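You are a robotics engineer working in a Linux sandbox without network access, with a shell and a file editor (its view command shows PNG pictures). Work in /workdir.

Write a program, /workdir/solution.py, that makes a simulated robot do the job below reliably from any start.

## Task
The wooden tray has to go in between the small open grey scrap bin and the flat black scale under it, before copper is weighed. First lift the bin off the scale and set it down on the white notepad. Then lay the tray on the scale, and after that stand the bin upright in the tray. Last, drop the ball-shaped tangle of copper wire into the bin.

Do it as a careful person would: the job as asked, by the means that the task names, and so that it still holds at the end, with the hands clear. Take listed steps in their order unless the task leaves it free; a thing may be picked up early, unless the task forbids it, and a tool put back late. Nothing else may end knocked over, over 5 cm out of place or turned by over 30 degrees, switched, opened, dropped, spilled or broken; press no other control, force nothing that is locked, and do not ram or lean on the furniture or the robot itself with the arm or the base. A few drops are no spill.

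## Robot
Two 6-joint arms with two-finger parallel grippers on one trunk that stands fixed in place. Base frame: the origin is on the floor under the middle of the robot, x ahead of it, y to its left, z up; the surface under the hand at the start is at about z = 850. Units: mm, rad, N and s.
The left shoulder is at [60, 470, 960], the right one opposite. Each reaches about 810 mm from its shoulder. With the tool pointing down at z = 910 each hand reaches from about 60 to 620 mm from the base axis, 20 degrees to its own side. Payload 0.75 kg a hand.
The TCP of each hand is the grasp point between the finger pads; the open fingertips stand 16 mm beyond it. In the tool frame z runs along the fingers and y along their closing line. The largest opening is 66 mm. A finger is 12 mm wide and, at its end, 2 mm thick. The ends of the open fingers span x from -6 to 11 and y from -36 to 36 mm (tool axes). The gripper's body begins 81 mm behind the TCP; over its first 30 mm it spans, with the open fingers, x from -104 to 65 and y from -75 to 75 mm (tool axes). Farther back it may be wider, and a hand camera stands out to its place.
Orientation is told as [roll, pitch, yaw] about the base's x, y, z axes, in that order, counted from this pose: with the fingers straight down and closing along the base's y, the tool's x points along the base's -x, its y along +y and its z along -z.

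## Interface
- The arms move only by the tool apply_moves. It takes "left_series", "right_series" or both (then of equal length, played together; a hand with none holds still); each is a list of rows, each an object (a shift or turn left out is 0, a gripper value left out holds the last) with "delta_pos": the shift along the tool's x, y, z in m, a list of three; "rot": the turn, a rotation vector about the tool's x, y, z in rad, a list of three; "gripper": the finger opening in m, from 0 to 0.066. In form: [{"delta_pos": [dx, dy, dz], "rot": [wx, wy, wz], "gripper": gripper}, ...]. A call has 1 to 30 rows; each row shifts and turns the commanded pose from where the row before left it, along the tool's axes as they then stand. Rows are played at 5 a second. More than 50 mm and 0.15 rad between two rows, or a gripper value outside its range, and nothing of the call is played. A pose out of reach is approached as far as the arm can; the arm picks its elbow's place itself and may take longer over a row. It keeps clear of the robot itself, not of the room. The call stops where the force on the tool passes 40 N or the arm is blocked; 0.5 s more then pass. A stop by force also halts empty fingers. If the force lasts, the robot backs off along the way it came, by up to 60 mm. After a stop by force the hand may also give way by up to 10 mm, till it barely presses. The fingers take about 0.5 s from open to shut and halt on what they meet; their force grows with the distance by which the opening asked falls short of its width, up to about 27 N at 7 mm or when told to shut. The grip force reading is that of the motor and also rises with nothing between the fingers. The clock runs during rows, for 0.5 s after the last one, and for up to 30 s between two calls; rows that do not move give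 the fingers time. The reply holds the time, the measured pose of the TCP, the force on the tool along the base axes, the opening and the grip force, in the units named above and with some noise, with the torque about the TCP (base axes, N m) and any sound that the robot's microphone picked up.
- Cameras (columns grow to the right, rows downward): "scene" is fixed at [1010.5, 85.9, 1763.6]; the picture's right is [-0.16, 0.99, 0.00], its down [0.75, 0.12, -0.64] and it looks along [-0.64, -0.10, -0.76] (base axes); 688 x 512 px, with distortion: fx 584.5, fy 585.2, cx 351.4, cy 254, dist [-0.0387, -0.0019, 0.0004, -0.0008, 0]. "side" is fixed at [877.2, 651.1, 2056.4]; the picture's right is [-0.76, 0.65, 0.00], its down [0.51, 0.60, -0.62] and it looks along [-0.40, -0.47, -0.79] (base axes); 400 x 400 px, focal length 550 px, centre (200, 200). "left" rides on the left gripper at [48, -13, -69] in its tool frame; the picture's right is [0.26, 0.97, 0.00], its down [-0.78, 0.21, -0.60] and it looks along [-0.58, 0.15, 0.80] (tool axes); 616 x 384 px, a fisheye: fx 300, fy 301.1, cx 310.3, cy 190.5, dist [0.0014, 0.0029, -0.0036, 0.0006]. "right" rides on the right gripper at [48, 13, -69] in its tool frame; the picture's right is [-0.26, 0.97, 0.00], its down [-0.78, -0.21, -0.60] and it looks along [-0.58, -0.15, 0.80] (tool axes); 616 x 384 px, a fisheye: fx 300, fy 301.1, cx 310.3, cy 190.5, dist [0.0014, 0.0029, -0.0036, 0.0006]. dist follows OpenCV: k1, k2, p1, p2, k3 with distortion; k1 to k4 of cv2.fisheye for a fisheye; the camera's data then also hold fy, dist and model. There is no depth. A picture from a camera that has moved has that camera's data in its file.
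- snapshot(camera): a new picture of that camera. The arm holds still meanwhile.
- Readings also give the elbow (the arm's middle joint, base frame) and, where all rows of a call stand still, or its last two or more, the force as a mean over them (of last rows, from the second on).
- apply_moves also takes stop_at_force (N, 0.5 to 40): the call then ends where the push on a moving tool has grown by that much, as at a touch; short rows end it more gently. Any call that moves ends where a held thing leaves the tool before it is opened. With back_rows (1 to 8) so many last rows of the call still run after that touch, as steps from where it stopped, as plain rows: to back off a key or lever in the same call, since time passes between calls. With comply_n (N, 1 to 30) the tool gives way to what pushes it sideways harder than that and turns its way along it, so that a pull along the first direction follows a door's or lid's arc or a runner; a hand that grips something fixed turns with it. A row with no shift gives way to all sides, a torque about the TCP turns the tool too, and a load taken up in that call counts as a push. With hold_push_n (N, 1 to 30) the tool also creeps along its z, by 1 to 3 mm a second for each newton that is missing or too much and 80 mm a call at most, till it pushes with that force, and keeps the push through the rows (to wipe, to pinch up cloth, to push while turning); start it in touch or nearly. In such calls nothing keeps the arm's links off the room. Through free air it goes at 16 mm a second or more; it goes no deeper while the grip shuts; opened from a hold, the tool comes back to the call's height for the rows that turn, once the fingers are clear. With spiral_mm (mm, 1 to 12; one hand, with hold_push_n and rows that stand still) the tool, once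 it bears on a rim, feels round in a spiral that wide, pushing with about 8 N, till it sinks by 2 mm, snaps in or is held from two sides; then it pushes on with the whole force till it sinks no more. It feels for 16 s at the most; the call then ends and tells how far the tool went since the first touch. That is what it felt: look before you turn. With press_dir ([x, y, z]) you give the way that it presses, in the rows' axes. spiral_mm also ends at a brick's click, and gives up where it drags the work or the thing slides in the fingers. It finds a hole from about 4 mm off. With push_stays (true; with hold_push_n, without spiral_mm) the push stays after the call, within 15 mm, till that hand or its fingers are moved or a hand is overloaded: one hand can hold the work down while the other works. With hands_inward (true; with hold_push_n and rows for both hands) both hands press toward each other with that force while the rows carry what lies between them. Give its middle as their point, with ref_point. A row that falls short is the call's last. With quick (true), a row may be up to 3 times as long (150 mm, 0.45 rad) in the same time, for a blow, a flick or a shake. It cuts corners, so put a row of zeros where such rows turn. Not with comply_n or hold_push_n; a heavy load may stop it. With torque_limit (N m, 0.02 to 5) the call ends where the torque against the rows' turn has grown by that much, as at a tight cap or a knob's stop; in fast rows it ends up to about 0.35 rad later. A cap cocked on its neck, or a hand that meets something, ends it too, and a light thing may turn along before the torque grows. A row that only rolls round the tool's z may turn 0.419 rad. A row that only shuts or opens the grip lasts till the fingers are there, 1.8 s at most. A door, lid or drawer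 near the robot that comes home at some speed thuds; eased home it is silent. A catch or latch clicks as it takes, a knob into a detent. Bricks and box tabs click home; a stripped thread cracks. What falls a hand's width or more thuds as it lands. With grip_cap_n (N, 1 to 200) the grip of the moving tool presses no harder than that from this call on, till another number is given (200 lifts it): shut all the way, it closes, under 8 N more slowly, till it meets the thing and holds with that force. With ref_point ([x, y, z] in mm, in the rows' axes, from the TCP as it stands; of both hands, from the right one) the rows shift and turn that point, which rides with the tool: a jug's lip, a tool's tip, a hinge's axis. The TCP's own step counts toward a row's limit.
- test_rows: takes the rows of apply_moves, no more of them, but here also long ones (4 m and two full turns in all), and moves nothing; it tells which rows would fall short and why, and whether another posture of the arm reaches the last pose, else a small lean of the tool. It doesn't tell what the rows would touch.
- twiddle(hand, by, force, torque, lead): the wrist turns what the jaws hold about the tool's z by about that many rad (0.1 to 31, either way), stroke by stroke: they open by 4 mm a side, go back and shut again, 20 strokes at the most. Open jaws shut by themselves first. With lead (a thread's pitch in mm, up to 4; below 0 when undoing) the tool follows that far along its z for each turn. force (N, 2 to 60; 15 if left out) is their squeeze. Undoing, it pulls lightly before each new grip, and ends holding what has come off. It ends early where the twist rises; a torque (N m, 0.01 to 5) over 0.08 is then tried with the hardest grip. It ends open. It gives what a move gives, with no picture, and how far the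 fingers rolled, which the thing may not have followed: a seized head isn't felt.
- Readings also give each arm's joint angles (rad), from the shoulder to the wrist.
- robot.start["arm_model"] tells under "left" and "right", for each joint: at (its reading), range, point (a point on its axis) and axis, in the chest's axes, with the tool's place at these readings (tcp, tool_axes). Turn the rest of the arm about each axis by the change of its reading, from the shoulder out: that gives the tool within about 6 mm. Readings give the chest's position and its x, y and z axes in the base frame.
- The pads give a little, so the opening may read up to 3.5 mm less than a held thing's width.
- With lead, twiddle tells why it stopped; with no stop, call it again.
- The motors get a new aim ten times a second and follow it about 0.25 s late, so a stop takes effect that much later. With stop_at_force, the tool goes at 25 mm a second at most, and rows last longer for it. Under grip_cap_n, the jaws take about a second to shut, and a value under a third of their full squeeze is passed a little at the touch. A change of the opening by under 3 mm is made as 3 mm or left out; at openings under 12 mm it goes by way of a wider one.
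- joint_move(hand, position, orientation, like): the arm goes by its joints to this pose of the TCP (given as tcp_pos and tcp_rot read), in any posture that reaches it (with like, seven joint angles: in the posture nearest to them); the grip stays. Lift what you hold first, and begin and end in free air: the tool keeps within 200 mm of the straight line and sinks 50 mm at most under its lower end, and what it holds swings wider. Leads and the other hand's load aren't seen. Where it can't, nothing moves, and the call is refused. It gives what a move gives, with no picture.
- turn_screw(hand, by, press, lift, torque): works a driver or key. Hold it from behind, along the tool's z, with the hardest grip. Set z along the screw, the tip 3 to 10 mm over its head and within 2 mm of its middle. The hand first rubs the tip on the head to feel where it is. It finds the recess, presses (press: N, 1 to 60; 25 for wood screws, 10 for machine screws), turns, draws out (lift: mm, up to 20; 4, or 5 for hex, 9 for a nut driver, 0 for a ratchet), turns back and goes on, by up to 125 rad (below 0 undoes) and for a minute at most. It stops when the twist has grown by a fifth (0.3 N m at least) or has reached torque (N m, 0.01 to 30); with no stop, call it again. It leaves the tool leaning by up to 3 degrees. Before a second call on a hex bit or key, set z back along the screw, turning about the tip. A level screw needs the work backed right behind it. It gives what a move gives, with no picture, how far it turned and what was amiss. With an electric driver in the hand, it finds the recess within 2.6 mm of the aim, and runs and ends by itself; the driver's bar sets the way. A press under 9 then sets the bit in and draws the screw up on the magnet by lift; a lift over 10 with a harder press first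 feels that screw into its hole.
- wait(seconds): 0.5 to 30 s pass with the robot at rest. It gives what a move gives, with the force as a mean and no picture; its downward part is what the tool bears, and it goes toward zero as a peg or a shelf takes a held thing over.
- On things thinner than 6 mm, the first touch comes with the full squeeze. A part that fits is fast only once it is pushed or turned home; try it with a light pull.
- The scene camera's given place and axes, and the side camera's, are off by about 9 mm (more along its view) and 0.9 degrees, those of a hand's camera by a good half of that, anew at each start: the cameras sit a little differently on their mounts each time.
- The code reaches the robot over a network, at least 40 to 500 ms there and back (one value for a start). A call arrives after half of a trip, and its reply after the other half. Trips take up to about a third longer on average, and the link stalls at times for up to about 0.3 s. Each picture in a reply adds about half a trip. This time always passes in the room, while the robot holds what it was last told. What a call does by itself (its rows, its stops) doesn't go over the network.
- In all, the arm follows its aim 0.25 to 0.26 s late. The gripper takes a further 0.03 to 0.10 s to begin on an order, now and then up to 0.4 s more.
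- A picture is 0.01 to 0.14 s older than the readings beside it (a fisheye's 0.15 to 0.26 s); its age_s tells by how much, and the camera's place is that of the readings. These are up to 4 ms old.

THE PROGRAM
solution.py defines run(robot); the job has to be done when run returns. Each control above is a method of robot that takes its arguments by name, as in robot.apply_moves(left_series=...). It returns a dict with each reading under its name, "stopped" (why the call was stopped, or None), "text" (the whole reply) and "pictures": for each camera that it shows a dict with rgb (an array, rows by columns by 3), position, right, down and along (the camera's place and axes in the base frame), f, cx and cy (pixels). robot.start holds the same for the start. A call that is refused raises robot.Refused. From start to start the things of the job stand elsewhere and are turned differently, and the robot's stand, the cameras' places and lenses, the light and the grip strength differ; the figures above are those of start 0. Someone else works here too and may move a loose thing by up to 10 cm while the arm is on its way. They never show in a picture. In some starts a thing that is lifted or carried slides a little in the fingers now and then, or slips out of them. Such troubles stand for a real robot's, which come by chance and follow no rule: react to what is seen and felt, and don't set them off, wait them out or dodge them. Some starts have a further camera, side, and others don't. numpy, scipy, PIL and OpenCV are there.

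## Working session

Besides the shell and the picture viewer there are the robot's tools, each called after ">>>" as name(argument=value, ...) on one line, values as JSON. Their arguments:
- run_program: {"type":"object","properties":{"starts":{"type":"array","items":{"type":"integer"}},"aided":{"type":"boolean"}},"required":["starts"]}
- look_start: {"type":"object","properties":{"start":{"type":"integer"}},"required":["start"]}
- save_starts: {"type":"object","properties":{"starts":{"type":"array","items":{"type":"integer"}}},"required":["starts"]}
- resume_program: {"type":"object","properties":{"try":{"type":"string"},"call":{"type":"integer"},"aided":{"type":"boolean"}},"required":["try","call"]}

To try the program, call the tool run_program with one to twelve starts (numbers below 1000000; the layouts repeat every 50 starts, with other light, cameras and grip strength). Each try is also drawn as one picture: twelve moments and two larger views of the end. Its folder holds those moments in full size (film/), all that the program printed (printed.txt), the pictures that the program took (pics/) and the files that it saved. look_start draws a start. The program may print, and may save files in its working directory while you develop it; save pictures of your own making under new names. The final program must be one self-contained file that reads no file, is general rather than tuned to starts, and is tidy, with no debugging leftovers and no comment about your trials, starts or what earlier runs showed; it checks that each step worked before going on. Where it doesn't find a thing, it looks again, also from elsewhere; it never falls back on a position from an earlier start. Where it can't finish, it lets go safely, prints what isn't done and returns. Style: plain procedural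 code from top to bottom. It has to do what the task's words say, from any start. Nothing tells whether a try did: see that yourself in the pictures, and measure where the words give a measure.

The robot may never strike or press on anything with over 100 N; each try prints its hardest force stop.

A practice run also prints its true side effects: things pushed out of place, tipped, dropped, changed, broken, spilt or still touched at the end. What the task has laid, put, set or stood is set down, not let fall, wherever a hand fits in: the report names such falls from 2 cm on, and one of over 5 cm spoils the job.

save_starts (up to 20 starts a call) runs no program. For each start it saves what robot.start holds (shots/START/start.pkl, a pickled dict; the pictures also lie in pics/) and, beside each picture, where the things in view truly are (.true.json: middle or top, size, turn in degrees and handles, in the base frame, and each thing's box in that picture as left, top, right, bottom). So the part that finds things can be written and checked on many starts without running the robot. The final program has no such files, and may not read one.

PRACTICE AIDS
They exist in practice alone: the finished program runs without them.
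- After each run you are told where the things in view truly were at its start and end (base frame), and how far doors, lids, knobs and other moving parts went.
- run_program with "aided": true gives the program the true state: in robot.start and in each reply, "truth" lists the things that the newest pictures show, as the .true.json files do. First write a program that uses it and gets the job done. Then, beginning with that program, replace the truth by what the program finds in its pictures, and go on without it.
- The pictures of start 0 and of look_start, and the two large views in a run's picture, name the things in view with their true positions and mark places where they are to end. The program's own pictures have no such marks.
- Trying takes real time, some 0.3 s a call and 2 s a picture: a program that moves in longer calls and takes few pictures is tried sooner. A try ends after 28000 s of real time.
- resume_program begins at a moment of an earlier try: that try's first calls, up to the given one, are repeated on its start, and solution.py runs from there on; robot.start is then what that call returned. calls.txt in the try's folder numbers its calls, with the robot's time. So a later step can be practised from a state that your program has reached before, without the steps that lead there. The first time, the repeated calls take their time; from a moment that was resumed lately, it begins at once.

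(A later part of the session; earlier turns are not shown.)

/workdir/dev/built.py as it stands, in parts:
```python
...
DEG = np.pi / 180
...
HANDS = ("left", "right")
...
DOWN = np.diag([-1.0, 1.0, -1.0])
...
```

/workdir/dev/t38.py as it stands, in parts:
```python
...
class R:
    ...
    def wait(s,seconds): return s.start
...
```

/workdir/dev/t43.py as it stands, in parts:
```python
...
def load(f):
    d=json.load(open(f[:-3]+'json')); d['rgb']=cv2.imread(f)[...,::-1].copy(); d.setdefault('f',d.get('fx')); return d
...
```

>>> run_program(starts=[41], aided=true)

```text
start 41: the program ran to its end; ended at 546 s after 334 calls; force stops 0; side effects: none; picture: runs/052_start41/film.png
truly, at the start (base frame, mm): parts bin middle [460.0, 90.0, 931.0], turned 90.0 degrees; notepad middle [417.0, -131.0, 854.0], turned -108.0 degrees; wooden tray middle [399.0, 413.0, 865.0], turned -82.0 degrees; kitchen scale pan top [458.0, 90.0, 868.0], turned -90.0 degrees; wooden tray top [399.0, 413.0, 858.0], turned -82.0 degrees; tangled copper wad middle [654.0, 144.0, 886.0], turned 1.0 degrees; parts bin top [460.0, 90.0, 873.0], turned 90.0 degrees; kitchen scale middle [440.0, 90.0, 859.0], turned -90.0 degrees; steel rule middle [624.0, -414.0, 851.0], turned 122.0 degrees
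truly, at the end (base frame, mm): parts bin middle [466.0, 90.0, 938.0], turned 180.0 degrees; notepad middle [417.0, -131.0, 854.0], turned -108.0 degrees; wooden tray middle [466.0, 92.0, 883.0], turned -90.0 degrees; kitchen scale pan top [458.0, 90.0, 868.0], turned -90.0 degrees; wooden tray top [466.0, 92.0, 876.0], turned -90.0 degrees; tangled copper wad middle [487.0, 153.0, 910.0], turned 143.0 degrees; parts bin top [466.0, 90.0, 880.0], turned 180.0 degrees; kitchen scale middle [440.0, 90.0, 859.0], turned -90.0 degrees; kitchen scale tare button middle [354.0, 35.0, 869.0], slid to -0.0 (shut 0.0, open 2.0); varnish tin lid middle [600.0, -160.0, 857.0], turned 90.0 degrees; copper wire hank middle [622.0, 390.0, 858.0], turned 42.0 degrees
truly, parts that move: kitchen scale tare button slides from 0 (shut) to 2 (open) mm: -0 at the start, -0 to -0 on the way, -0 at the end; small red pliers handle turns from 0 (shut) to 32 (open) degrees: 0 at the start, 0 to 0 on the way, 0 at the end
The job is done.
```

```bash
cd /workdir; sed -n 1,90p runs/052_start41/dbg.txt | cut -c1-220
cat > solution.py <<'E'
def run(robot):
    print(robot.start['text'])
    r=robot.wait(seconds=1.0)
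    print(r['text'])
E
```

```text
> travel left [ 290.  310. 1130.]
  #1 t1.4 l n3 [ 290.3  311.  1131.2] [ 0.  -7.7  0.1] cmd [-14.2  21.3 -48.1] miss [0.3 1.  1.2] p-13.8 g66.0/0 F[10 -6  8]
> travel right [ 290. -310. 1130.]
  #2 t3.0 r n4 [ 295.9 -389.5 1143.7] [-0.4 -3.6 -0.1] cmd [ -8.1  80.  -12.5] miss [ 0.7  0.6 -0.5] p-17.1 g66.0/0 F[12  4 10]
  #3 t4.6 r n4 [ 288.3 -311.1 1129.3] [-0.1 -7.4 -0.1] cmd [ -1.5  81.1 -21.4] miss [-1.7 -1.1 -0.7] p-0.8 g66.0/0 F[-2 -2  2]
> calibrate_fixed
  snap 6 scene side
< calibrate_fixed   | bin [470.   85.  930.8] y-0.4 t0.0 (e [ 0.3 -0.  -0.1] -0 T0) | tray [410.1 408.5 865. ] y98.2 t0.0 (e [-0.1  0.3  0.1] 0 T0) | pad [ 425.3 -136.1  854. ] y-18.4 t0.0 (e [-0.2 -0.3  0.1] -0 T0) | wa
> calibrate_hand left
> fingers left 66
  #7 t16.4 l n4 [ 288.9  312.  1129.8] [ 0.1 -8.   0. ] cmd [0. 0. 0.] miss [-0.5  0.1 -0.1] p-12.2 g66.0/0 F[ 6 -3  3]
< fingers 66.0
  snap 9 left
< calibrate_mount True
< hand left True [ 7.8 -4.6  0.8] [-1.3  0.1  2. ] by [ 7.8 -4.6  0.8]
> calibrate_hand right
> fingers right 66
  #10 t24.4 r n4 [ 288.6 -309.3 1128. ] [-0.3 -7.4  0.2] cmd [0. 0. 0.] miss [ 0.1  0.2 -0.3] p-2.9 g66.0/0 F[-2 -2  0]
< fingers 66.0
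  snap 12 right
< calibrate_mount True
< hand right True [ 0.5 -1.4 -2.1] [ 4.6  1.1 -0.3] by [ 0.5 -1.4 -2.1]
  snap 15 scene side
> wad_in_bin .
< wad_in_bin False
< update True  | bin [470.   84.9 930.8] y-0.4 t0.0 (e [ 0.3 -0.  -0.1] -0 T0)
< update True  | tray [410.1 408.5 865. ] y98.2 t0.0 (e [-0.1  0.2  0.1] 1 T0)
< update True  | wad [664.3 138.6 886. ] y90.4 t0.0 (e [0.4 0.6 0.1] -0 T0)
> bin_to_pad
> take_by_rim bin .
> fingers right 44
  #16 t41.2 r n4 [ 289.1 -308.7 1127.1] [-0.4 -7.4  0.2] cmd [0. 0. 0.] miss [ 0.4  0.4 -0.7] p-2.5 g44.1/0 F[-2 -2  0]
< fingers 44.1
> travel right [ 419.5   13.3 1039.1] 975.0
  #17 t43.2 r n5 [ 333.3 -203.7 1098. ] [ -2. -16.   1.] cmd [ 44.6 108.8 -26.1] miss [ 0.9 -2.8 -0.5] p0.9 g44.1/0 F[ -8 -12  -8]
  #18 t45.2 r n6 [ 378.1  -89.4 1072.2] [ -3.8 -26.1   2.1] cmd [ 43.8 112.3 -26.8] miss [1. 2. 1.] p0.5 g44.1/0 F[ -9 -18  -8]
  #19 t47.1 r n5 [ 419.6   11.6 1040.5] [ -5.4 -34.6   2.5] cmd [ 42.  107.4 -27.9] miss [-0.5 -6.4 -3.8] p0.2 g44.1/0 F[ -8 -15  -4]
  #20 t48.4 r n2 [ 419.7   13.4 1050.5] [ -3.9 -35.4   1.8] cmd [-1.8  6.8  7.7] miss [ 2.1 -4.5  5.5] p0.9 g44.1/0 F[-3 -8  0]
  snap 24 scene side right
< update True  | bin [469.8  85.  930.8] y-0.4 t0.0 (e [ 0.2 -0.  -0.1] -0 T0)
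< hand right True [ 5.8 -2.  -4.4] [2.3 1.5 0.7] by [3.7 2.4 1.2]
> lower right [419.4  13.3 984.1] 0
  #25 t58.0 r n5 [ 413.6   14.8 1036.5] [ -2.8 -34.8   0.4] cmd [-8.  -1.5 10.2] miss [ 0.1 -0.5  0.6] p-9.9 g44.1/0 F[17 34  9]
  #26 t59.9 r n5 [ 412.7   16.3 1021.5] [ -3.2 -34.4   0.9] cmd [  0.6   0.4 -14.3] miss [-1.8  0.5 -3. ] p-9.6 g44.1/0 F[17 34  8]
  #27 t62.3 r n5 [ 413.4   17.8 1001.7] [ -3.8 -34.3   1.8] cmd [  1.8  -0.7 -13.5] miss [-1.4  1.7 -7.8] p-4.9 g44.1/0 F[ 9 20  6]
  #28 t64.0 r n4 [415.1  16.  991.9] [ -3.5 -34.8   2. ] cmd [ 1.3 -2.  -0. ] miss [ 0.1 -0.5 -1.5] p-9.6 g44.1/0 F[16 33  6]
  #29 t65.4 r n3 [416.2  16.5 990.6] [ -3.  -35.3   1.4] cmd [ 0.1  0.6 -4.5] miss [ 1.  -0.3  2.7] p-7.6 g44.1/0 F[13 29  6]
< lower 1.129712009247669
> fingers right 0
  #30 t67.2 r n4 [416.4  16.4 990. ] [ -2.8 -35.5   1.5] cmd [0. 0. 0.] miss [ 0.2 -0.1 -0.6] p-7.8 g2.7/33 F[14 30  6]
< fingers 2.7
  #31 t68.9 r n4 [ 414.7   15.  1017.9] [ -2.5 -35.2   1.3] cmd [ 1.2  3.1 17.4] miss [-1.5 -1.6  3.3] p-2.7 g2.7/33 F[-14 -29 -12]
> see_held bin
  snap 35 scene side right
< see_held [-48.2 -69.2 117.8]  | bin [468.4  79.1 956.5] y-1.0 t1.4 (e [-0.3  0.1 -0.4] 0 T2)
> hover bin [452.7   1.1 893.1] 14
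  #36 t74.1 r n5 [ 406.4  -22.4 1012. ] [ -3.2 -34.6   1.9] cmd [ -9.2 -42.   14.7] miss [-0.8  1.3 -5.9] p-14.3 g2.7/33 F[13 30  2]
  #37 t76.1 r n6 [ 400.5  -61.4 1019.4] [ -1.9 -35.5   1.6] cmd [ -5.8 -39.4   5.6] miss [-0.1  0.4  1.8] p-14.5 g2.7/33 F[13 23  0]
> see_held bin
  snap 41 scene side right
< see_held [-48.3 -69.2 116.5]  | bin [453.    1.  958.8] y-1.3 t1.1 (e [-0.3 -0.  -0.2] 0 T1)
< update True  | pad [ 425.4 -136.1  854. ] y-18.4 t0.0 (e [-0.1 -0.3  0.1] -0 T0)
> hover bin [ 424.2 -140.9  892. ] 14
  #42 t82.1 r n5 [ 393.8  -97.6 1020. ] [ -1.4 -35.9   1.3] cmd [ -7.  -35.9  -1.4] miss [0.1 0.2 2. ] p-14.3 g2.7/33 F[11 21  0]
  #43 t83.9 r n5 [ 386.7 -134.4 1017.7] [ -0.6 -35.6   1.1] cmd [ -6.6 -35.9  -3.3] miss [-0.5 -0.9  1. ] p-14.5 g2.7/33 F[10 19 -1]
  #44 t85.8 r n5 [ 381.5 -169.4 1016. ] [ -1.  -35.6   2.5] cmd [ -6.  -35.   -2.6] miss [0.8 0.  0.9] p-15.6 g2.7/33 F[10 17 -2]
  #45 t87.6 r n5 [ 374.5 -205.2 1015.7] [ -0.7 -35.8   2.4] cmd [ -7.6 -36.   -2.5] miss [0.6 0.2 2.2] p-15.2 g2.7/33 F[10 15 -2]
> see_held bin
  snap 49 scene side right
< see_held [-48.6 -68.9 118.2]  | bin [ 420.1 -141.6  951.7] y-0.4 t4.2 (e [-0.4 -0.8 -0.2] -0 T5)
> set_down bin [ 424.2 -140.9  858. ] 34.0 7
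> hover bin [ 424.2 -140.9  892. ] 7
  #50 t92.2 r n3 [ 375.1 -206.  1014.8] [ -1.  -39.3   2.4] cmd [-0.1  0.7 -0.3] miss [ 1.3 -0.7 -0.3] p-14.4 g2.7/33 F[11 15 -1]
> see_held bin
  snap 54 scene side right
< see_held [-48.4 -68.7 118.6]  | bin [ 424.5 -143.   952.4] y-0.7 t0.9 (e [ 0.  -0.2 -0.6] -0 T1)
> lower right [ 375.4 -209.3  976.6]
  #55 t97.3 r n5 [ 374.5 -203.7 1003.4] [ -0.3 -40.5   2.5] cmd [ -0.1   2.6 -25.6] miss [0.3 0.8 0.6] p-3.0 g2.7/33 F[1 1 3]
  #56 t99.2 r n5 [ 373.5 -204.6  992.5] [ -0.4 -40.5   2.7] cmd [ -0.3  -0.3 -12. ] miss [-0.7 -0.6  1.1] p-1.2 g2.7/33 F[0 2 5]
  #57 t100.6 r n3 [ 373.8 -203.9  984.3] [ -1.1 -40.    2.8] cmd [ 0.7  0.9 -6.2] miss [-0.4 -0.2 -2. ] p-2.5 g2.7/33 F[-2 -5  0]
  #58 t102.1 r n3 [ 374.3 -203.   981. ] [ -0.8 -40.6   3.5] cmd [-0.4 -0.9 -5.9] miss [0.  0.6 0.7] p-1.5 g2.7/33 F[1 4 6]
  #59 t103.5 r n3 [ 374.8 -202.7  981. ] [ -0.5 -40.8   3.2] cmd [-0.1 -0.3 -4. ] miss [0.6 0.6 4. ] p2.4 g2.7/32 F[-4 -5  5]
  #60 t104.9 r n3 [ 374.8 -202.9  980.8] [ -0.1 -40.8   2.6] cmd [-0.6 -0.6 -4. ] miss [0.6 0.4 3.8] p4.2 g2.7/34 F[-5 -3  8]
  #61 t106.0 r n1 [ 375.  -203.8  980.8] [ -0.5 -40.8   2.8] cmd [0.  0.  5.2] miss [ 0.2 -0.9 -5.2] p-1.6 g2.7/33 F[-2 -5  1]
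< lower -1.4657073976485435
> see_held bin
  snap 65 scene side right
< see_held [-48.7 -68.  118.3]  | bin [ 425.6 -141.7  920.7] y-0.3 t0.7 (e [ 0.1 -0.9 -0.2] -0 T1)
> fingers right 34
  #66 t111.0 r n4 [ 374. -204.  980.] [ -0.1 -40.4   2. ] cmd [0. 0. 0.] miss [-0.9 -0.1 -0.9] p-1.6 g33.6/0 F[1 1 4]
```

>>> resume_program(try="051_start41", call=39)

```text
start 41: the program ran to its end; ended at 78 s after 1 calls; force stops 7, the hardest at 40 N; side effects: parts bin is still touched; parts bin was dragged, not carried; picture: runs/053_start41/film.png
truly, at the start (base frame, mm): parts bin middle [460.0, 90.0, 931.0], turned 90.0 degrees; notepad middle [417.0, -131.0, 854.0], turned -108.0 degrees; wooden tray middle [399.0, 413.0, 865.0], turned -82.0 degrees; kitchen scale pan top [458.0, 90.0, 868.0], turned -90.0 degrees; wooden tray top [399.0, 413.0, 858.0], turned -82.0 degrees; tangled copper wad middle [654.0, 144.0, 886.0], turned 1.0 degrees; parts bin top [460.0, 90.0, 873.0], turned 90.0 degrees; kitchen scale middle [440.0, 90.0, 859.0], turned -90.0 degrees; steel rule middle [624.0, -414.0, 851.0], turned 122.0 degrees
truly, at the end (base frame, mm): parts bin middle [453.0, 59.0, 935.0], turned 90.0 degrees; notepad middle [417.0, -131.0, 854.0], turned -108.0 degrees; wooden tray middle [399.0, 413.0, 865.0], turned -82.0 degrees; kitchen scale pan top [458.0, 90.0, 868.0], turned -90.0 degrees; wooden tray top [399.0, 413.0, 858.0], turned -82.0 degrees; tangled copper wad middle [654.0, 144.0, 886.0], turned 1.0 degrees; parts bin top [453.0, 55.0, 877.0], turned 90.0 degrees; kitchen scale middle [440.0, 90.0, 859.0], turned -90.0 degrees; spliced lead middle [600.0, 30.0, 853.0], turned 102.0 degrees; varnish tin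 lid middle [600.0, -160.0, 857.0], turned 90.0 degrees; copper wire hank middle [622.0, 390.0, 858.0], turned 42.0 degrees
t: 75.7
left_tcp_pos: [288.2, 312.3, 1131.0]
left_tcp_rot: [-0.009, -0.147, 0.0]
left_force: [1.1, -0.3, 0.4]
left_wrist_torque: [0.06, 0.07, 0.01]
left_grip_width: 66.0
left_finger_force: 0.1
left_joint angles: [0.665, -0.328, 0.0, 1.679, -0.084, 1.669, 0.649]
left_elbow: [28.1, 495.1, 1263.1]
right_tcp_pos: [397.8, -10.5, 981.8]
right_tcp_rot: [-0.337, -0.464, 0.08]
right_force: [3.0, 6.1, 7.5]
right_wrist_torque: [1.15, 0.28, 0.23]
right_grip_width: 7.8
right_finger_force: 33.1
right_joint angles: [1.124, 1.073, 0.0, 0.161, -0.602, 1.927, 0.913]
right_elbow: [186.1, -207.1, 1051.1]
right joints allow a turn about the tool's z of: [2.094, -4.014]
chest position: [-0.1, 0.1, 960.1]
chest axes: [[1.0, 0.0, 0.0001], [0.0, 1.0, 0.0001], [-0.0001, -0.0001, 1.0]]
stops so far: 7, the hardest at 40 N
stopped in row 4 (right hand): the force on the tool passed its limit at 40 N (the readings are from after the stop); the commanded pose is now the measured one
t: 77.5
left_tcp_pos: [288.2, 312.3, 1131.0]
left_tcp_rot: [-0.009, -0.147, 0.0]
left_force: [0.1, 0.0, -0.2]
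left_mean force: [0.48, -0.41, 0.63]
left_wrist_torque: [0.05, 0.05, -0.04]
left_grip_width: 66.0
left_finger_force: 0.0
left_joint angles: [0.665, -0.328, 0.0, 1.679, -0.084, 1.669, 0.649]
left_elbow: [28.1, 495.1, 1263.1]
right_tcp_pos: [397.6, -10.4, 981.9]
right_tcp_rot: [-0.335, -0.464, 0.078]
right_force: [3.4, 6.7, 6.7]
right_mean force: [3.11, 6.26, 6.85]
right_wrist_torque: [1.03, 0.27, 0.08]
right_grip_width: 7.8
right_finger_force: 32.9
right_joint angles: [1.124, 1.072, 0.0, 0.161, -0.6, 1.927, 0.915]
right_elbow: [186.1, -207.1, 1051.1]
chest position: [-0.1, 0.2, 960.1]
chest axes: [[1.0, 0.0, 0.0001], [0.0, 1.0, 0.0], [-0.0001, 0.0, 1.0]]
stops so far: 7, the hardest at 40 N
```

```bash
cd /workdir; cat > solution.py <<'E'
def run(robot):
    print("\n".join(l for l in robot.start['text'].split("\n") if not l.startswith(("left","chest"))))
E
```

```text
(no output)
```

>>> resume_program(try="051_start41", call=19)

```text
start 41: the program ran to its end; ended at 48 s after 0 calls; force stops 0; side effects: none; picture: runs/054_start41/film.png
truly, at the start (base frame, mm): parts bin middle [460.0, 90.0, 931.0], turned 90.0 degrees; notepad middle [417.0, -131.0, 854.0], turned -108.0 degrees; wooden tray middle [399.0, 413.0, 865.0], turned -82.0 degrees; kitchen scale pan top [458.0, 90.0, 868.0], turned -90.0 degrees; wooden tray top [399.0, 413.0, 858.0], turned -82.0 degrees; tangled copper wad middle [654.0, 144.0, 886.0], turned 1.0 degrees; parts bin top [460.0, 90.0, 873.0], turned 90.0 degrees; kitchen scale middle [440.0, 90.0, 859.0], turned -90.0 degrees; steel rule middle [624.0, -414.0, 851.0], turned 122.0 degrees
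truly, at the end (base frame, mm): parts bin middle [460.0, 90.0, 931.0], turned 90.0 degrees; notepad middle [417.0, -131.0, 854.0], turned -108.0 degrees; wooden tray middle [399.0, 413.0, 865.0], turned -82.0 degrees; kitchen scale pan top [458.0, 90.0, 868.0], turned -90.0 degrees; wooden tray top [399.0, 413.0, 858.0], turned -82.0 degrees; tangled copper wad middle [654.0, 144.0, 886.0], turned 1.0 degrees; parts bin top [460.0, 90.0, 873.0], turned 90.0 degrees; kitchen scale middle [440.0, 90.0, 859.0], turned -90.0 degrees; spliced lead middle [600.0, 30.0, 853.0], turned 102.0 degrees; varnish tin lid middle [600.0, -160.0, 857.0], turned 90.0 degrees; copper wire hank middle [622.0, 390.0, 858.0], turned 42.0 degrees
t: 48.1
right_tcp_pos: [421.7, 11.3, 1048.6]
right_tcp_rot: [-0.077, -0.611, 0.037]
right_force: [-2.9, -8.0, 0.8]
right_wrist_torque: [0.28, -0.03, 0.2]
right_grip_width: 44.1
right_finger_force: 0.0
right_joint angles: [1.105, 0.929, 0.0, 0.232, -0.572, 1.707, 0.932]
right_elbow: [184.1, -224.1, 1092.1]
right hand out of reach, approached as far as the arm can: row 5 (row 5: the arm is stretched; short by 8.0 mm and 0.017 rad)
right joints allow a turn about the tool's z of: [2.094, -4.014]
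```

>>> resume_program(try="051_start41", call=24)

```text
start 41: the program ran to its end; ended at 58 s after 0 calls; force stops 1, the hardest at 40 N; side effects: none; picture: runs/055_start41/film.png
truly, at the start (base frame, mm): parts bin middle [460.0, 90.0, 931.0], turned 90.0 degrees; notepad middle [417.0, -131.0, 854.0], turned -108.0 degrees; wooden tray middle [399.0, 413.0, 865.0], turned -82.0 degrees; kitchen scale pan top [458.0, 90.0, 868.0], turned -90.0 degrees; wooden tray top [399.0, 413.0, 858.0], turned -82.0 degrees; tangled copper wad middle [654.0, 144.0, 886.0], turned 1.0 degrees; parts bin top [460.0, 90.0, 873.0], turned 90.0 degrees; kitchen scale middle [440.0, 90.0, 859.0], turned -90.0 degrees; steel rule middle [624.0, -414.0, 851.0], turned 122.0 degrees
truly, at the end (base frame, mm): parts bin middle [460.0, 90.0, 931.0], turned 90.0 degrees; notepad middle [417.0, -131.0, 854.0], turned -108.0 degrees; wooden tray middle [399.0, 413.0, 865.0], turned -82.0 degrees; kitchen scale pan top [458.0, 90.0, 868.0], turned -90.0 degrees; wooden tray top [399.0, 413.0, 858.0], turned -82.0 degrees; tangled copper wad middle [654.0, 144.0, 886.0], turned 1.0 degrees; parts bin top [460.0, 90.0, 873.0], turned 90.0 degrees; kitchen scale tare button middle [354.0, 35.0, 868.0], slid to 1.1 (shut 0.0, open 2.0); kitchen scale middle [440.0, 90.0, 859.0], turned -90.0 degrees; spliced lead middle [600.0, 30.0, 853.0], turned 102.0 degrees; varnish tin lid middle [600.0, -160.0, 857.0], turned 90.0 degrees; copper wire hank middle [622.0, 390.0, 858.0], turned 42.0 degrees
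truly, parts that move: kitchen scale tare button slides from 0 (shut) to 2 (open) mm: 1.1 at the start, 1.1 to 1.1 on the way, 1.1 at the end
t: 57.8
right_tcp_pos: [411.4, 12.9, 1045.9]
right_tcp_rot: [-0.082, -0.595, 0.032]
right_force: [13.1, 27.2, 13.4]
right_wrist_torque: [0.2, -0.25, 0.11]
right_grip_width: 44.1
right_finger_force: 0.0
right_joint angles: [1.121, 0.991, 0.0, 0.106, -0.576, 1.784, 0.915]
right_elbow: [183.1, -214.1, 1074.1]
right joints allow a turn about the tool's z of: [2.094, -4.014]
stops so far: 1, the hardest at 40 N
stopped in row 5 (right hand): the force on the tool passed its limit at 40 N (the readings are from after the stop); the commanded pose is now the measured one
```

>>> resume_program(try="051_start41", call=25)

```text
start 41: the program ran to its end; ended at 60 s after 0 calls; force stops 2, the hardest at 40 N; side effects: none; picture: runs/056_start41/film.png
truly, at the start (base frame, mm): parts bin middle [460.0, 90.0, 931.0], turned 90.0 degrees; notepad middle [417.0, -131.0, 854.0], turned -108.0 degrees; wooden tray middle [399.0, 413.0, 865.0], turned -82.0 degrees; kitchen scale pan top [458.0, 90.0, 868.0], turned -90.0 degrees; wooden tray top [399.0, 413.0, 858.0], turned -82.0 degrees; tangled copper wad middle [654.0, 144.0, 886.0], turned 1.0 degrees; parts bin top [460.0, 90.0, 873.0], turned 90.0 degrees; kitchen scale middle [440.0, 90.0, 859.0], turned -90.0 degrees; steel rule middle [624.0, -414.0, 851.0], turned 122.0 degrees
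truly, at the end (base frame, mm): parts bin middle [460.0, 90.0, 931.0], turned 90.0 degrees; notepad middle [417.0, -131.0, 854.0], turned -108.0 degrees; wooden tray middle [399.0, 413.0, 865.0], turned -82.0 degrees; kitchen scale pan top [458.0, 90.0, 868.0], turned -90.0 degrees; wooden tray top [399.0, 413.0, 858.0], turned -82.0 degrees; tangled copper wad middle [654.0, 144.0, 886.0], turned 1.0 degrees; parts bin top [460.0, 90.0, 873.0], turned 90.0 degrees; kitchen scale tare button middle [354.0, 35.0, 868.0], slid to 1.1 (shut 0.0, open 2.0); kitchen scale middle [440.0, 90.0, 859.0], turned -90.0 degrees; spliced lead middle [600.0, 30.0, 853.0], turned 102.0 degrees; varnish tin lid middle [600.0, -160.0, 857.0], turned 90.0 degrees; copper wire hank middle [622.0, 390.0, 858.0], turned 42.0 degrees
truly, parts that move: kitchen scale tare button slides from 0 (shut) to 2 (open) mm: 1.1 at the start, 1.1 to 1.1 on the way, 1.1 at the end
t: 59.8
right_tcp_pos: [407.6, 7.7, 1007.3]
right_tcp_rot: [-0.211, -0.525, 0.101]
right_force: [10.6, 21.4, 14.0]
right_wrist_torque: [0.27, -0.04, 0.2]
right_grip_width: 44.1
right_finger_force: 0.0
right_joint angles: [1.121, 1.028, 0.0, 0.159, -0.576, 1.819, 0.892]
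right_elbow: [185.1, -211.1, 1064.1]
right joints allow a turn about the tool's z of: [2.094, -4.014]
stops so far: 2, the hardest at 40 N
stopped in row 4 (right hand): the force on the tool passed its limit at 40 N (the readings are from after the stop); the commanded pose is now the measured one
```

>>> resume_program(try="051_start41", call=26)

```text
start 41: the program ran to its end; ended at 62 s after 0 calls; force stops 3, the hardest at 40 N; side effects: none; picture: runs/057_start41/film.png
truly, at the start (base frame, mm): parts bin middle [460.0, 90.0, 931.0], turned 90.0 degrees; notepad middle [417.0, -131.0, 854.0], turned -108.0 degrees; wooden tray middle [399.0, 413.0, 865.0], turned -82.0 degrees; kitchen scale pan top [458.0, 90.0, 868.0], turned -90.0 degrees; wooden tray top [399.0, 413.0, 858.0], turned -82.0 degrees; tangled copper wad middle [654.0, 144.0, 886.0], turned 1.0 degrees; parts bin top [460.0, 90.0, 873.0], turned 90.0 degrees; kitchen scale middle [440.0, 90.0, 859.0], turned -90.0 degrees; steel rule middle [624.0, -414.0, 851.0], turned 122.0 degrees
truly, at the end (base frame, mm): parts bin middle [460.0, 90.0, 931.0], turned 90.0 degrees; notepad middle [417.0, -131.0, 854.0], turned -108.0 degrees; wooden tray middle [399.0, 413.0, 865.0], turned -82.0 degrees; kitchen scale pan top [458.0, 90.0, 868.0], turned -90.0 degrees; wooden tray top [399.0, 413.0, 858.0], turned -82.0 degrees; tangled copper wad middle [654.0, 144.0, 886.0], turned 1.0 degrees; parts bin top [460.0, 90.0, 873.0], turned 90.0 degrees; kitchen scale tare button middle [354.0, 35.0, 868.0], slid to 1.1 (shut 0.0, open 2.0); kitchen scale middle [440.0, 90.0, 859.0], turned -90.0 degrees; spliced lead middle [600.0, 30.0, 853.0], turned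 102.0 degrees; varnish tin lid middle [600.0, -160.0, 857.0], turned 90.0 degrees; copper wire hank middle [622.0, 390.0, 858.0], turned 42.0 degrees
truly, parts that move: kitchen scale tare button slides from 0 (shut) to 2 (open) mm: 1.1 at the start, 1.1 to 1.1 on the way, 1.1 at the end
t: 61.4
right_tcp_pos: [406.1, 4.7, 991.6]
right_tcp_rot: [-0.264, -0.497, 0.129]
right_force: [8.0, 16.0, 11.0]
right_wrist_torque: [0.26, -0.08, 0.2]
right_grip_width: 44.1
right_finger_force: 0.0
right_joint angles: [1.121, 1.052, 0.0, 0.164, -0.579, 1.838, 0.876]
right_elbow: [186.1, -209.1, 1057.1]
right joints allow a turn about the tool's z of: [2.094, -3.84]
stops so far: 3, the hardest at 40 N
stopped in row 4 (right hand): the force on the tool passed its limit at 40 N (the readings are from after the stop); the commanded pose is now the measured one
```

>>> resume_program(try="051_start41", call=27)

```text
start 41: the program ran to its end; ended at 63 s after 0 calls; force stops 4, the hardest at 40 N; side effects: none; picture: runs/058_start41/film.png
truly, at the start (base frame, mm): parts bin middle [460.0, 90.0, 931.0], turned 90.0 degrees; notepad middle [417.0, -131.0, 854.0], turned -108.0 degrees; wooden tray middle [399.0, 413.0, 865.0], turned -82.0 degrees; kitchen scale pan top [458.0, 90.0, 868.0], turned -90.0 degrees; wooden tray top [399.0, 413.0, 858.0], turned -82.0 degrees; tangled copper wad middle [654.0, 144.0, 886.0], turned 1.0 degrees; parts bin top [460.0, 90.0, 873.0], turned 90.0 degrees; kitchen scale middle [440.0, 90.0, 859.0], turned -90.0 degrees; steel rule middle [624.0, -414.0, 851.0], turned 122.0 degrees
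truly, at the end (base frame, mm): parts bin middle [460.0, 90.0, 931.0], turned 90.0 degrees; notepad middle [417.0, -131.0, 854.0], turned -108.0 degrees; wooden tray middle [399.0, 413.0, 865.0], turned -82.0 degrees; kitchen scale pan top [458.0, 90.0, 868.0], turned -90.0 degrees; wooden tray top [399.0, 413.0, 858.0], turned -82.0 degrees; tangled copper wad middle [654.0, 144.0, 886.0], turned 1.0 degrees; parts bin top [460.0, 90.0, 873.0], turned 90.0 degrees; kitchen scale tare button middle [354.0, 35.0, 868.0], slid to 1.1 (shut 0.0, open 2.0); kitchen scale middle [440.0, 90.0, 859.0], turned -90.0 degrees; spliced lead middle [600.0, 30.0, 853.0], turned 102.0 degrees; varnish tin lid middle [600.0, -160.0, 857.0], turned 90.0 degrees; copper wire hank middle [622.0, 390.0, 858.0], turned 42.0 degrees
truly, parts that move: kitchen scale tare button slides from 0 (shut) to 2 (open) mm: 1.1 at the start, 1.1 to 1.1 on the way, 1.1 at the end
t: 63.0
right_tcp_pos: [406.7, 5.3, 975.7]
right_tcp_rot: [-0.291, -0.483, 0.145]
right_force: [-2.1, -3.7, -3.8]
right_wrist_torque: [-0.27, 0.11, -0.14]
right_grip_width: 44.1
right_finger_force: 0.0
right_joint angles: [1.121, 1.086, 0.0, 0.152, -0.581, 1.841, 0.871]
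right_elbow: [187.1, -206.1, 1047.1]
right joints allow a turn about the tool's z of: [2.094, -3.84]
stops so far: 4, the hardest at 40 N
stopped in row 4 (right hand): the force on the tool passed its limit at 40 N (the readings are from after the stop); the commanded pose is now the measured one
```

>>> resume_program(try="051_start41", call=28)

```text
start 41: the program ran to its end; ended at 65 s after 0 calls; force stops 4, the hardest at 40 N; side effects: parts bin is still touched; picture: runs/059_start41/film.png
truly, at the start (base frame, mm): parts bin middle [460.0, 90.0, 931.0], turned 90.0 degrees; notepad middle [417.0, -131.0, 854.0], turned -108.0 degrees; wooden tray middle [399.0, 413.0, 865.0], turned -82.0 degrees; kitchen scale pan top [458.0, 90.0, 868.0], turned -90.0 degrees; wooden tray top [399.0, 413.0, 858.0], turned -82.0 degrees; tangled copper wad middle [654.0, 144.0, 886.0], turned 1.0 degrees; parts bin top [460.0, 90.0, 873.0], turned 90.0 degrees; kitchen scale middle [440.0, 90.0, 859.0], turned -90.0 degrees; steel rule middle [624.0, -414.0, 851.0], turned 122.0 degrees
truly, at the end (base frame, mm): parts bin middle [456.0, 78.0, 934.0], turned 93.0 degrees; notepad middle [417.0, -131.0, 854.0], turned -108.0 degrees; wooden tray middle [399.0, 413.0, 865.0], turned -82.0 degrees; kitchen scale pan top [458.0, 90.0, 868.0], turned -90.0 degrees; wooden tray top [399.0, 413.0, 858.0], turned -82.0 degrees; tangled copper wad middle [654.0, 144.0, 886.0], turned 1.0 degrees; parts bin top [456.0, 74.0, 876.0], turned 93.0 degrees; kitchen scale middle [440.0, 90.0, 859.0], turned -90.0 degrees; spliced lead middle [600.0, 30.0, 853.0], turned 102.0 degrees; varnish tin lid middle [600.0, -160.0, 857.0], turned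 90.0 degrees; copper wire hank middle [622.0, 390.0, 858.0], turned 42.0 degrees
t: 64.8
right_tcp_pos: [405.4, 5.1, 981.4]
right_tcp_rot: [-0.276, -0.496, 0.115]
right_force: [8.3, 17.1, 13.2]
right_mean force: [4.41, 8.59, 5.95]
right_wrist_torque: [1.76, -0.5, 0.41]
right_grip_width: 5.7
right_finger_force: 32.6
right_joint angles: [1.124, 1.066, 0.0, 0.173, -0.583, 1.838, 0.902]
right_elbow: [186.0, -207.2, 1053.1]
right joints allow a turn about the tool's z of: [2.094, -3.84]
stops so far: 4, the hardest at 40 N
```

>>> resume_program(try="051_start41", call=37)

```text
start 41: the program ran to its end; ended at 73 s after 0 calls; force stops 5, the hardest at 40 N; side effects: parts bin is still touched; picture: runs/060_start41/film.png
truly, at the start (base frame, mm): parts bin middle [460.0, 90.0, 931.0], turned 90.0 degrees; notepad middle [417.0, -131.0, 854.0], turned -108.0 degrees; wooden tray middle [399.0, 413.0, 865.0], turned -82.0 degrees; kitchen scale pan top [458.0, 90.0, 868.0], turned -90.0 degrees; wooden tray top [399.0, 413.0, 858.0], turned -82.0 degrees; tangled copper wad middle [654.0, 144.0, 886.0], turned 1.0 degrees; parts bin top [460.0, 90.0, 873.0], turned 90.0 degrees; kitchen scale middle [440.0, 90.0, 859.0], turned -90.0 degrees; steel rule middle [624.0, -414.0, 851.0], turned 122.0 degrees
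truly, at the end (base frame, mm): parts bin middle [455.0, 71.0, 932.0], turned 92.0 degrees; notepad middle [417.0, -131.0, 854.0], turned -108.0 degrees; wooden tray middle [399.0, 413.0, 865.0], turned -82.0 degrees; kitchen scale pan top [458.0, 90.0, 868.0], turned -90.0 degrees; wooden tray top [399.0, 413.0, 858.0], turned -82.0 degrees; tangled copper wad middle [654.0, 144.0, 886.0], turned 1.0 degrees; parts bin top [455.0, 70.0, 874.0], turned 92.0 degrees; kitchen scale middle [440.0, 90.0, 859.0], turned -90.0 degrees; spliced lead middle [600.0, 30.0, 853.0], turned 102.0 degrees; varnish tin lid middle [600.0, -160.0, 857.0], turned 90.0 degrees; copper wire hank middle [622.0, 390.0, 858.0], turned 42.0 degrees
t: 72.8
right_tcp_pos: [403.1, -2.1, 980.9]
right_tcp_rot: [-0.307, -0.478, 0.112]
right_force: [8.2, 14.9, 13.3]
right_wrist_torque: [1.36, -0.15, 0.4]
right_grip_width: 8.1
right_finger_force: 33.1
right_joint angles: [1.122, 1.068, 0.0, 0.169, -0.59, 1.874, 0.895]
right_elbow: [186.1, -207.1, 1052.1]
right joints allow a turn about the tool's z of: [2.094, -3.84]
stops so far: 5, the hardest at 40 N
stopped in row 4 (right hand): the force on the tool passed its limit at 40 N (the readings are from after the stop); the commanded pose is now the measured one
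```

```bash
cd /workdir; cp dev/built.py solution.py; cat > dev/t51.py <<'E'
import re,glob,sys,pickle,json,numpy as np
sys.path.insert(0,'/workdir/dev')
from see import *
from act import DOWN
st=pickle.load(open('/workdir/shots/0/start.pkl','rb'))
S={h:np.add(st['chest position'],st['arm_model'][h]['point'][1]) for h in HANDS}
print(S)
print(st['arm_model']['right'])
rows=[]
for f in sorted(glob.glob('/workdir/runs/*/dbg.txt')):
    n=int(f.split('/')[3][:3])
    if n<20: continue
    for l in open(f):
        m=re.match(r'\s+#(\d+) t\S+ (\w) n\d+ \[([^\]]*)\] \[([^\]]*)\] cmd .* F\[([^\]]*)\](.*)',l)
        if not m: continue
        h='left' if m[2]=='l' else 'right'
        p=np.array(m[3].split(),float); r=np.array(m[4].split(),float); F=np.array(m[5].split(),float)
        R=Rotation.from_euler('xyz',r*DEG).as_matrix()@DOWN
        L=norm(p-200*R[:,2]-S[h])
        rows.append((L,norm(F),'force' in m[6],h=='left',int(f.split('start')[1].split('/')[0]),n))
rows=np.array(rows)
for a in range(520,612,5):
    s=rows[(rows[:,0]>=a)&(rows[:,0]<a+5)]
    if len(s): print(a,len(s),'F50 %.0f F90 %.0f F99 %.0f max %.0f'%tuple(np.percentile(s[:,1],[50,90,99,100])),'stops',int(s[:,2].sum()),'left',int(s[:,3].sum()),sorted(set(s[s[:,2]>0,4].astype(int))))
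E
python3 dev/t51.py; ls shots | sort -n | tr '\n' ' '; cat dev/lay.py
```

```text
{'left': array([ 59.9, 470. , 959.9]), 'right': array([  59.9, -470. ,  959.9])}
{'at': [1.0451, 0.37786, 0.0, 0.61645, 0.0, 2.15915, 1.04266], 'range': [[-3.05433, 3.05433], [-1.81514, 1.22173], [0.0, 0.0], [0.03491, 3.10669], [-3.05433, 3.05433], [-1.8326, 2.19911], [-3.05433, 3.05433]], 'point': [[60.0, -470.0, -48.1], [60.0, -470.0, 0.0], [60.0, -470.0, 0.0], [143.3, -326.4, 256.9], [227.5, -181.3, 365.9], [269.5, -108.8, 420.4], [268.9, -109.9, 315.6]], 'axis': [[0.0, 0.0, 1.0], [-0.865, 0.5018, 0.0], [0.0, 0.0, 0.0], [-0.865, 0.5018, 0.0], [0.4207, 0.7252, 0.545], [-0.865, 0.5018, 0.0], [-0.006, -0.0103, -0.9999]], 'slides': [False, False, False, False, False, False, False], 'tcp': [268.4, -110.9, 220.6], 'tool_axes': [[-1.0, -0.0017, 0.0052], [-0.0017, 0.9999, -0.0103], [-0.0052, -0.0103, -0.9999]]}
520 788 F50 9 F90 24 F99 27 max 29 stops 0 left 500 []
525 702 F50 9 F90 24 F99 28 max 29 stops 0 left 443 []
530 523 F50 11 F90 26 F99 28 max 29 stops 0 left 338 []
535 501 F50 11 F90 25 F99 29 max 31 stops 0 left 328 []
540 456 F50 11 F90 26 F99 29 max 33 stops 0 left 293 []
545 355 F50 12 F90 26 F99 30 max 33 stops 0 left 254 []
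550 270 F50 13 F90 28 F99 32 max 33 stops 0 left 186 []
555 245 F50 18 F90 29 F99 33 max 35 stops 0 left 144 []
560 156 F50 16 F90 30 F99 34 max 36 stops 0 left 94 []
565 131 F50 22 F90 31 F99 36 max 37 stops 0 left 73 []
570 108 F50 20 F90 32 F99 35 max 39 stops 0 left 76 []
575 104 F50 24 F90 32 F99 37 max 39 stops 0 left 84 []
580 117 F50 26 F90 36 F99 39 max 39 stops 0 left 99 []
585 80 F50 27 F90 36 F99 40 max 40 stops 0 left 73 []
590 49 F50 23 F90 38 F99 40 max 41 stops 0 left 48 []
595 21 F50 28 F90 38 F99 39 max 39 stops 0 left 17 []
600 40 F50 18 F90 32 F99 35 max 35 stops 0 left 32 []
605 108 F50 7 F90 14 F99 19 max 20 stops 0 left 46 []
0 1 2 3 4 5 6 7 8 9 10 11 12 13 14 15 16 17 18 19 20 21 22 23 24 25 26 27 28 29 30 31 32 33 34 35 36 37 38 39 262 from common import *
for s in range(40):
    d,T=load(s); g=lambda n:np.array(T[n]['centre'])[:2]
    S=g('kitchen scale'); w=g('tangled copper wad'); v=w-[60,470]; az=np.degrees(np.arctan2(v[1],v[0])); la=T['tangled copper wad']['yaw']+90
    print(s,S,'wad',w-S,'D %.0f az %.0f long %.0f mis %.0f'%(np.linalg.norm(v),az,(la+90)%180-90,(la-az+90)%180-90),'| tray',g('wooden tray')-S,(T['wooden tray']['yaw']+135)%180-135,'| pad',g('notepad')-S,(T['notepad']['yaw'])%180-90)
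```

>>> save_starts(starts=[40,41,42,43,44,45,46,47,48,49])

```text
shots/40: start.pkl, pics/000_scene.true.json, pics/000_right.true.json, pics/000_left.true.json, pics/000_side.true.json
shots/41: start.pkl, pics/000_scene.true.json, pics/000_right.true.json, pics/000_left.true.json, pics/000_side.true.json
shots/42: start.pkl, pics/000_scene.true.json, pics/000_right.true.json, pics/000_left.true.json, pics/000_side.true.json
shots/43: start.pkl, pics/000_scene.true.json, pics/000_right.true.json, pics/000_left.true.json, pics/000_side.true.json
shots/44: start.pkl, pics/000_scene.true.json, pics/000_right.true.json, pics/000_left.true.json, pics/000_side.true.json
shots/45: start.pkl, pics/000_scene.true.json, pics/000_right.true.json, pics/000_left.true.json, pics/000_side.true.json
shots/46: start.pkl, pics/000_scene.true.json, pics/000_right.true.json, pics/000_left.true.json, pics/000_side.true.json
shots/47: start.pkl, pics/000_scene.true.json, pics/000_right.true.json, pics/000_left.true.json, pics/000_side.true.json
shots/48: start.pkl, pics/000_scene.true.json, pics/000_right.true.json, pics/000_left.true.json, pics/000_side.true.json
shots/49: start.pkl, pics/000_scene.true.json, pics/000_right.true.json, pics/000_left.true.json, pics/000_side.true.json
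```

```bash
cd /workdir; cat > dev/t52.py <<'E'
import re,glob,sys,pickle,json,numpy as np
sys.path.insert(0,'/workdir/dev')
from see import *
from act import DOWN
from collections import defaultdict
S={'left':np.array([60,470,960]),'right':np.array([60,-470,960])}
lo=int(sys.argv[1]); thr=float(sys.argv[2])
for f in sorted(glob.glob('/workdir/runs/*/dbg.txt')):
    n=int(f.split('/')[3][:3])
    if n<lo: continue
    task=sub=''; out=defaultdict(list)
    for l in open(f):
        if l.startswith('> '):
            w=l.split()[1]
            if w in('bin_to_pad','tray_to_scale','take_wad','turn_wad','bin_to_tray','drop_wad'): task=w
            elif w in('travel','lower','hover'): sub=w
            elif w=='fingers': sub='after'
        m=re.match(r'\s+#(\d+) t\S+ (\w) n\d+ \[([^\]]*)\] \[([^\]]*)\] cmd .* F\[([^\]]*)\](.*)',l)
        if not m: continue
        h='left' if m[2]=='l' else 'right'
        p=np.array(m[3].split(),float); r=np.array(m[4].split(),float); F=np.array(m[5].split(),float)
        R=Rotation.from_euler('xyz',r*DEG).as_matrix()@DOWN
        L=norm(p-200*R[:,2]-S[h])
        if L>thr or 'stopped' in m[6] and 'force' in m[6]: out[task+'/'+sub+'/'+m[2]].append((L,norm(F),'force' in m[6]))
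    if out: print(f.split('/')[3],'; '.join('%s n%d L%.0f F%.0f%s'%(k,len(v),max(x[0] for x in v),max(x[1] for x in v),' STOP'*any(x[2] for x in v)) for k,v in out.items()))
E
python3 dev/t52.py 30 590; cd dev; sed -i 's/range(40)/range(50)/' lay.py; python3 lay.py | cut -c1-150
```

```text
035_start52 take_wad/travel/l n33 L606 F41; take_wad/after/l n15 L605 F22
035_start63 take_wad/travel/l n25 L606 F32; take_wad/after/l n23 L606 F38
038_start104 take_wad/travel/l n4 L602 F27; take_wad/lower/l n4 L598 F34; take_wad/after/l n1 L593 F10
038_start116 bin_to_pad/travel/r n1 L604 F24
039_start110 bin_to_tray/hover/r n50 L606 F32; bin_to_tray/lower/r n13 L606 F36; bin_to_tray/after/r n6 L606 F21
039_start114 take_wad/travel/l n6 L601 F38; take_wad/after/l n2 L593 F28
041_start164 turn_wad/travel/l n1 L597 F33
041_start187 drop_wad/travel/l n1 L600 F35
042_start114 take_wad/travel/l n4 L599 F39
042_start187 drop_wad/travel/l n1 L605 F20
043_start187 tray_to_scale/hover/l n1 L590 F39; drop_wad/travel/l n2 L604 F39
052_start41 bin_to_pad/travel/r n2 L606 F17; bin_to_pad/lower/r n2 L599 F39; take_wad/travel/l n1 L596 F30
0 [440. -10.] wad [208. 120.] D 689 az -31 long 89 mis -60 | tray [-49. 278.] -91.0 | pad [ -77. -284.] -56.0
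1 [440. -60.] wad [188. 141.] D 688 az -34 long -87 mis -53 | tray [-48. 275.] -86.0 | pad [ -90. -258.] -77.0
2 [440.  40.] wad [178. 155.] D 622 az -26 long 19 mis 45 | tray [-73. 286.] -81.0 | pad [ -47. -231.] -6.0
3 [440. -10.] wad [151. 139.] D 631 az -33 long -3 mis 30 | tray [-70. 265.] -4.0 | pad [-102. -256.] -87.0
4 [440. -10.] wad [209. 148.] D 676 az -29 long -84 mis -55 | tray [-57. 265.] 5.0 | pad [ -43. -281.] 89.0
5 [440.  40.] wad [150. 146.] D 601 az -28 long -2 mis 26 | tray [-74. 245.] -83.0 | pad [ -46. -296.] 80.0
6 [440. -10.] wad [197. 146.] D 667 az -30 long 5 mis 35 | tray [-56. 282.] -3.0 | pad [ -66. -319.] 82.0
7 [440. -60.] wad [119. 148.] D 628 az -37 long 2 mis 39 | tray [-72. 247.] -103.0 | pad [-102. -264.] -77.0
8 [440.  40.] wad [200. 121.] D 657 az -28 long -71 mis -43 | tray [-51. 324.] -105.0 | pad [ -46. -205.] 11.0
9 [440. -10.] wad [189.  64.] D 705 az -36 long -90 mis -54 | tray [-83. 261.] 0.0 | pad [ -96. -239.] -70.0
10 [440.  40.] wad [164. 136.] D 618 az -28 long -7 mis 21 | tray [-57. 333.] -106.0 | pad [ -99. -283.] -67.0
11 [440. -60.] wad [163. 147.] D 664 az -35 long -13 mis 22 | tray [-70. 263.] 15.0 | pad [ -73. -251.] -11.0
12 [440.  40.] wad [169. 146.] D 618 az -27 long 13 mis 40 | tray [-30. 240.] -90.0 | pad [ -48. -259.] 11.0
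13 [440. -10.] wad [188. 118.] D 674 az -33 long -85 mis -52 | tray [-40. 333.] -82.0 | pad [ -59. -239.] -82.0
14 [440. -60.] wad [189. 136.] D 692 az -35 long 12 mis 47 | tray [-73. 306.] -107.0 | pad [ -75. -246.] 24.0
15 [440.  40.] wad [191. 128.] D 646 az -28 long 79 mis -73 | tray [-70. 241.] -5.0 | pad [ -84. -277.] -38.0
16 [490.  40.] wad [207. 118.] D 709 az -26 long 84 mis -70 | tray [-60. 291.] -71.0 | pad [ -84. -252.] -5.0
17 [440. -10.] wad [206.  75.] D 712 az -35 long 82 mis -63 | tray [-67. 310.] -109.0 | pad [ -54. -272.] -20.0
18 [490.  40.] wad [180. 130.] D 680 az -26 long 0 mis 26 | tray [-69. 357.] -74.0 | pad [ -38. -291.] 73.0
19 [490.  40.] wad [180. 130.] D 680 az -26 long 0 mis 26 | tray [-82. 249.] -80.0 | pad [ -61. -325.] -21.0
20 [440. -10.] wad [199. 125.] D 679 az -32 long -89 mis -57 | tray [-60. 331.] -99.0 | pad [ -50. -261.] 78.0
21 [440.  40.] wad [186. 157.] D 628 az -26 long 7 mis 33 | tray [-45. 240.] 0.0 | pad [ -95. -286.] 13.0
22 [440. -10.] wad [188. 169.] D 648 az -29 long 2 mis 31 | tray [-45. 240.] 0.0 | pad [ -74. -306.] -56.0
23 [440.  40.] wad [173. 149.] D 620 az -27 long 12 mis 39 | tray [-67. 298.] -82.0 | pad [ -66. -229.] -86.0
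24 [440.  40.] wad [165. 140.] D 617 az -28 long 1 mis 29 | tray [-74. 238.] 11.0 | pad [ -91. -259.] 4.0
25 [440.  40.] wad [209. 145.] D 654 az -26 long -87 mis -61 | tray [-88. 294.] -86.0 | pad [ -82. -239.] -88.0
26 [490.  40.] wad [194. 118.] D 698 az -27 long 80 mis -73 | tray [-48. 273.] -84.0 | pad [-113. -289.] -84.0
27 [490.  40.] wad [183. 144.] D 676 az -25 long -23 mis 2 | tray [-65. 261.] -112.0 | pad [ -74. -292.] 61.0
28 [440. -10.] wad [180. 130.] D 660 az -32 long 0 mis 32 | tray [-43. 295.] -87.0 | pad [ -50. -331.] -61.0
29 [440.  40.] wad [192. 106.] D 657 az -30 long -85 mis -55 | tray [-72. 230.] -90.0 | pad [ -57. -291.] -36.0
30 [440. -10.] wad [196.  88.] D 697 az -34 long 77 mis -69 | tray [-85. 260.] -86.0 | pad [ -40. -233.] 10.0
31 [440. -10.] wad [157. 149.] D 631 az -32 long 86 mis -62 | tray [-67. 259.] -111.0 | pad [ -71. -269.] 54.0
32 [490.  40.] wad [201. 129.] D 699 az -26 long 68 mis -86 | tray [-76. 273.] 2.0 | pad [ -18. -227.] -90.0
33 [440. -10.] wad [179. 141.] D 654 az -31 long -21 mis 10 | tray [-50. 266.] -89.0 | pad [ -28. -305.] -76.0
34 [440. -10.] wad [200.  97.] D 695 az -33 long 82 mis -65 | tray [-62. 284.] -91.0 | pad [ -65. -335.] -10.0
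35 [440. -60.] wad [184. 139.] D 686 az -35 long 10 mis 45 | tray [-96. 271.] -87.0 | pad [ -82. -266.] -78.0
36 [440. -10.] wad [161. 145.] D 636 az -32 long -18 mis 14 | tray [-45. 240.] 0.0 | pad [ -78. -296.] -48.0
37 [490. -60.] wad [163. 146.] D 706 az -33 long 84 mis -63 | tray [-41. 296.] -85.0 | pad [ -56. -241.] 83.0
38 [440. -10.] wad [199. 144.] D 669 az -30 long -65 mis -35 | tray [-65. 262.] -82.0 | pad [ -65. -260.] 17.0
39 [440.  40.] wad [200. 140.] D 648 az -27 long 89 mis -64 | tray [-80. 221.] -5.0 | pad [-103. -292.] -80.0
40 [440. -10.] wad [202. 123.] D 683 az -32 long -72 mis -40 | tray [-50. 264.] -88.0 | pad [ -86. -231.] -61.0
41 [440.  90.] wad [214.  54.] D 678 az -29 long -89 mis -60 | tray [-41. 323.] -82.0 | pad [ -23. -221.] -18.0
42 [440. -10.] wad [210.  77.] D 714 az -34 long 81 mis -65 | tray [-34. 273.] -85.0 | pad [ -75. -218.] -5.0
43 [440.  40.] wad [197. 116.] D 657 az -29 long -89 mis -60 | tray [-62. 274.] -75.0 | pad [ -82. -293.] -2.0
44 [440. -10.] wad [180. 130.] D 660 az -32 long 0 mis 32 | tray [-68. 247.] -2.0 | pad [ -71. -265.] -2.0
45 [490. -10.] wad [170. 146.] D 687 az -29 long 15 mis 44 | tray [-62. 279.] -83.0 | pad [ -83. -279.] 13.0
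46 [490.  40.] wad [154. 150.] D 648 az -26 long 11 mis 37 | tray [-73. 260.] -7.0 | pad [ -74. -234.] 62.0
47 [490.  40.] wad [188. 146.] D 680 az -25 long 37 mis 62 | tray [-52. 252.] -90.0 | pad [ -46. -232.] 12.0
48 [440. -10.] wad [180. 130.] D 660 az -32 long 0 mis 32 | tray [-38. 296.] -81.0 | pad [ -36. -239.] -19.0
49 [440. -10.] wad [197.  98.] D 692 az -34 long -71 mis -37 | tray [-77. 266.] -87.0 | pad [  -6. -295.] 89.0
```

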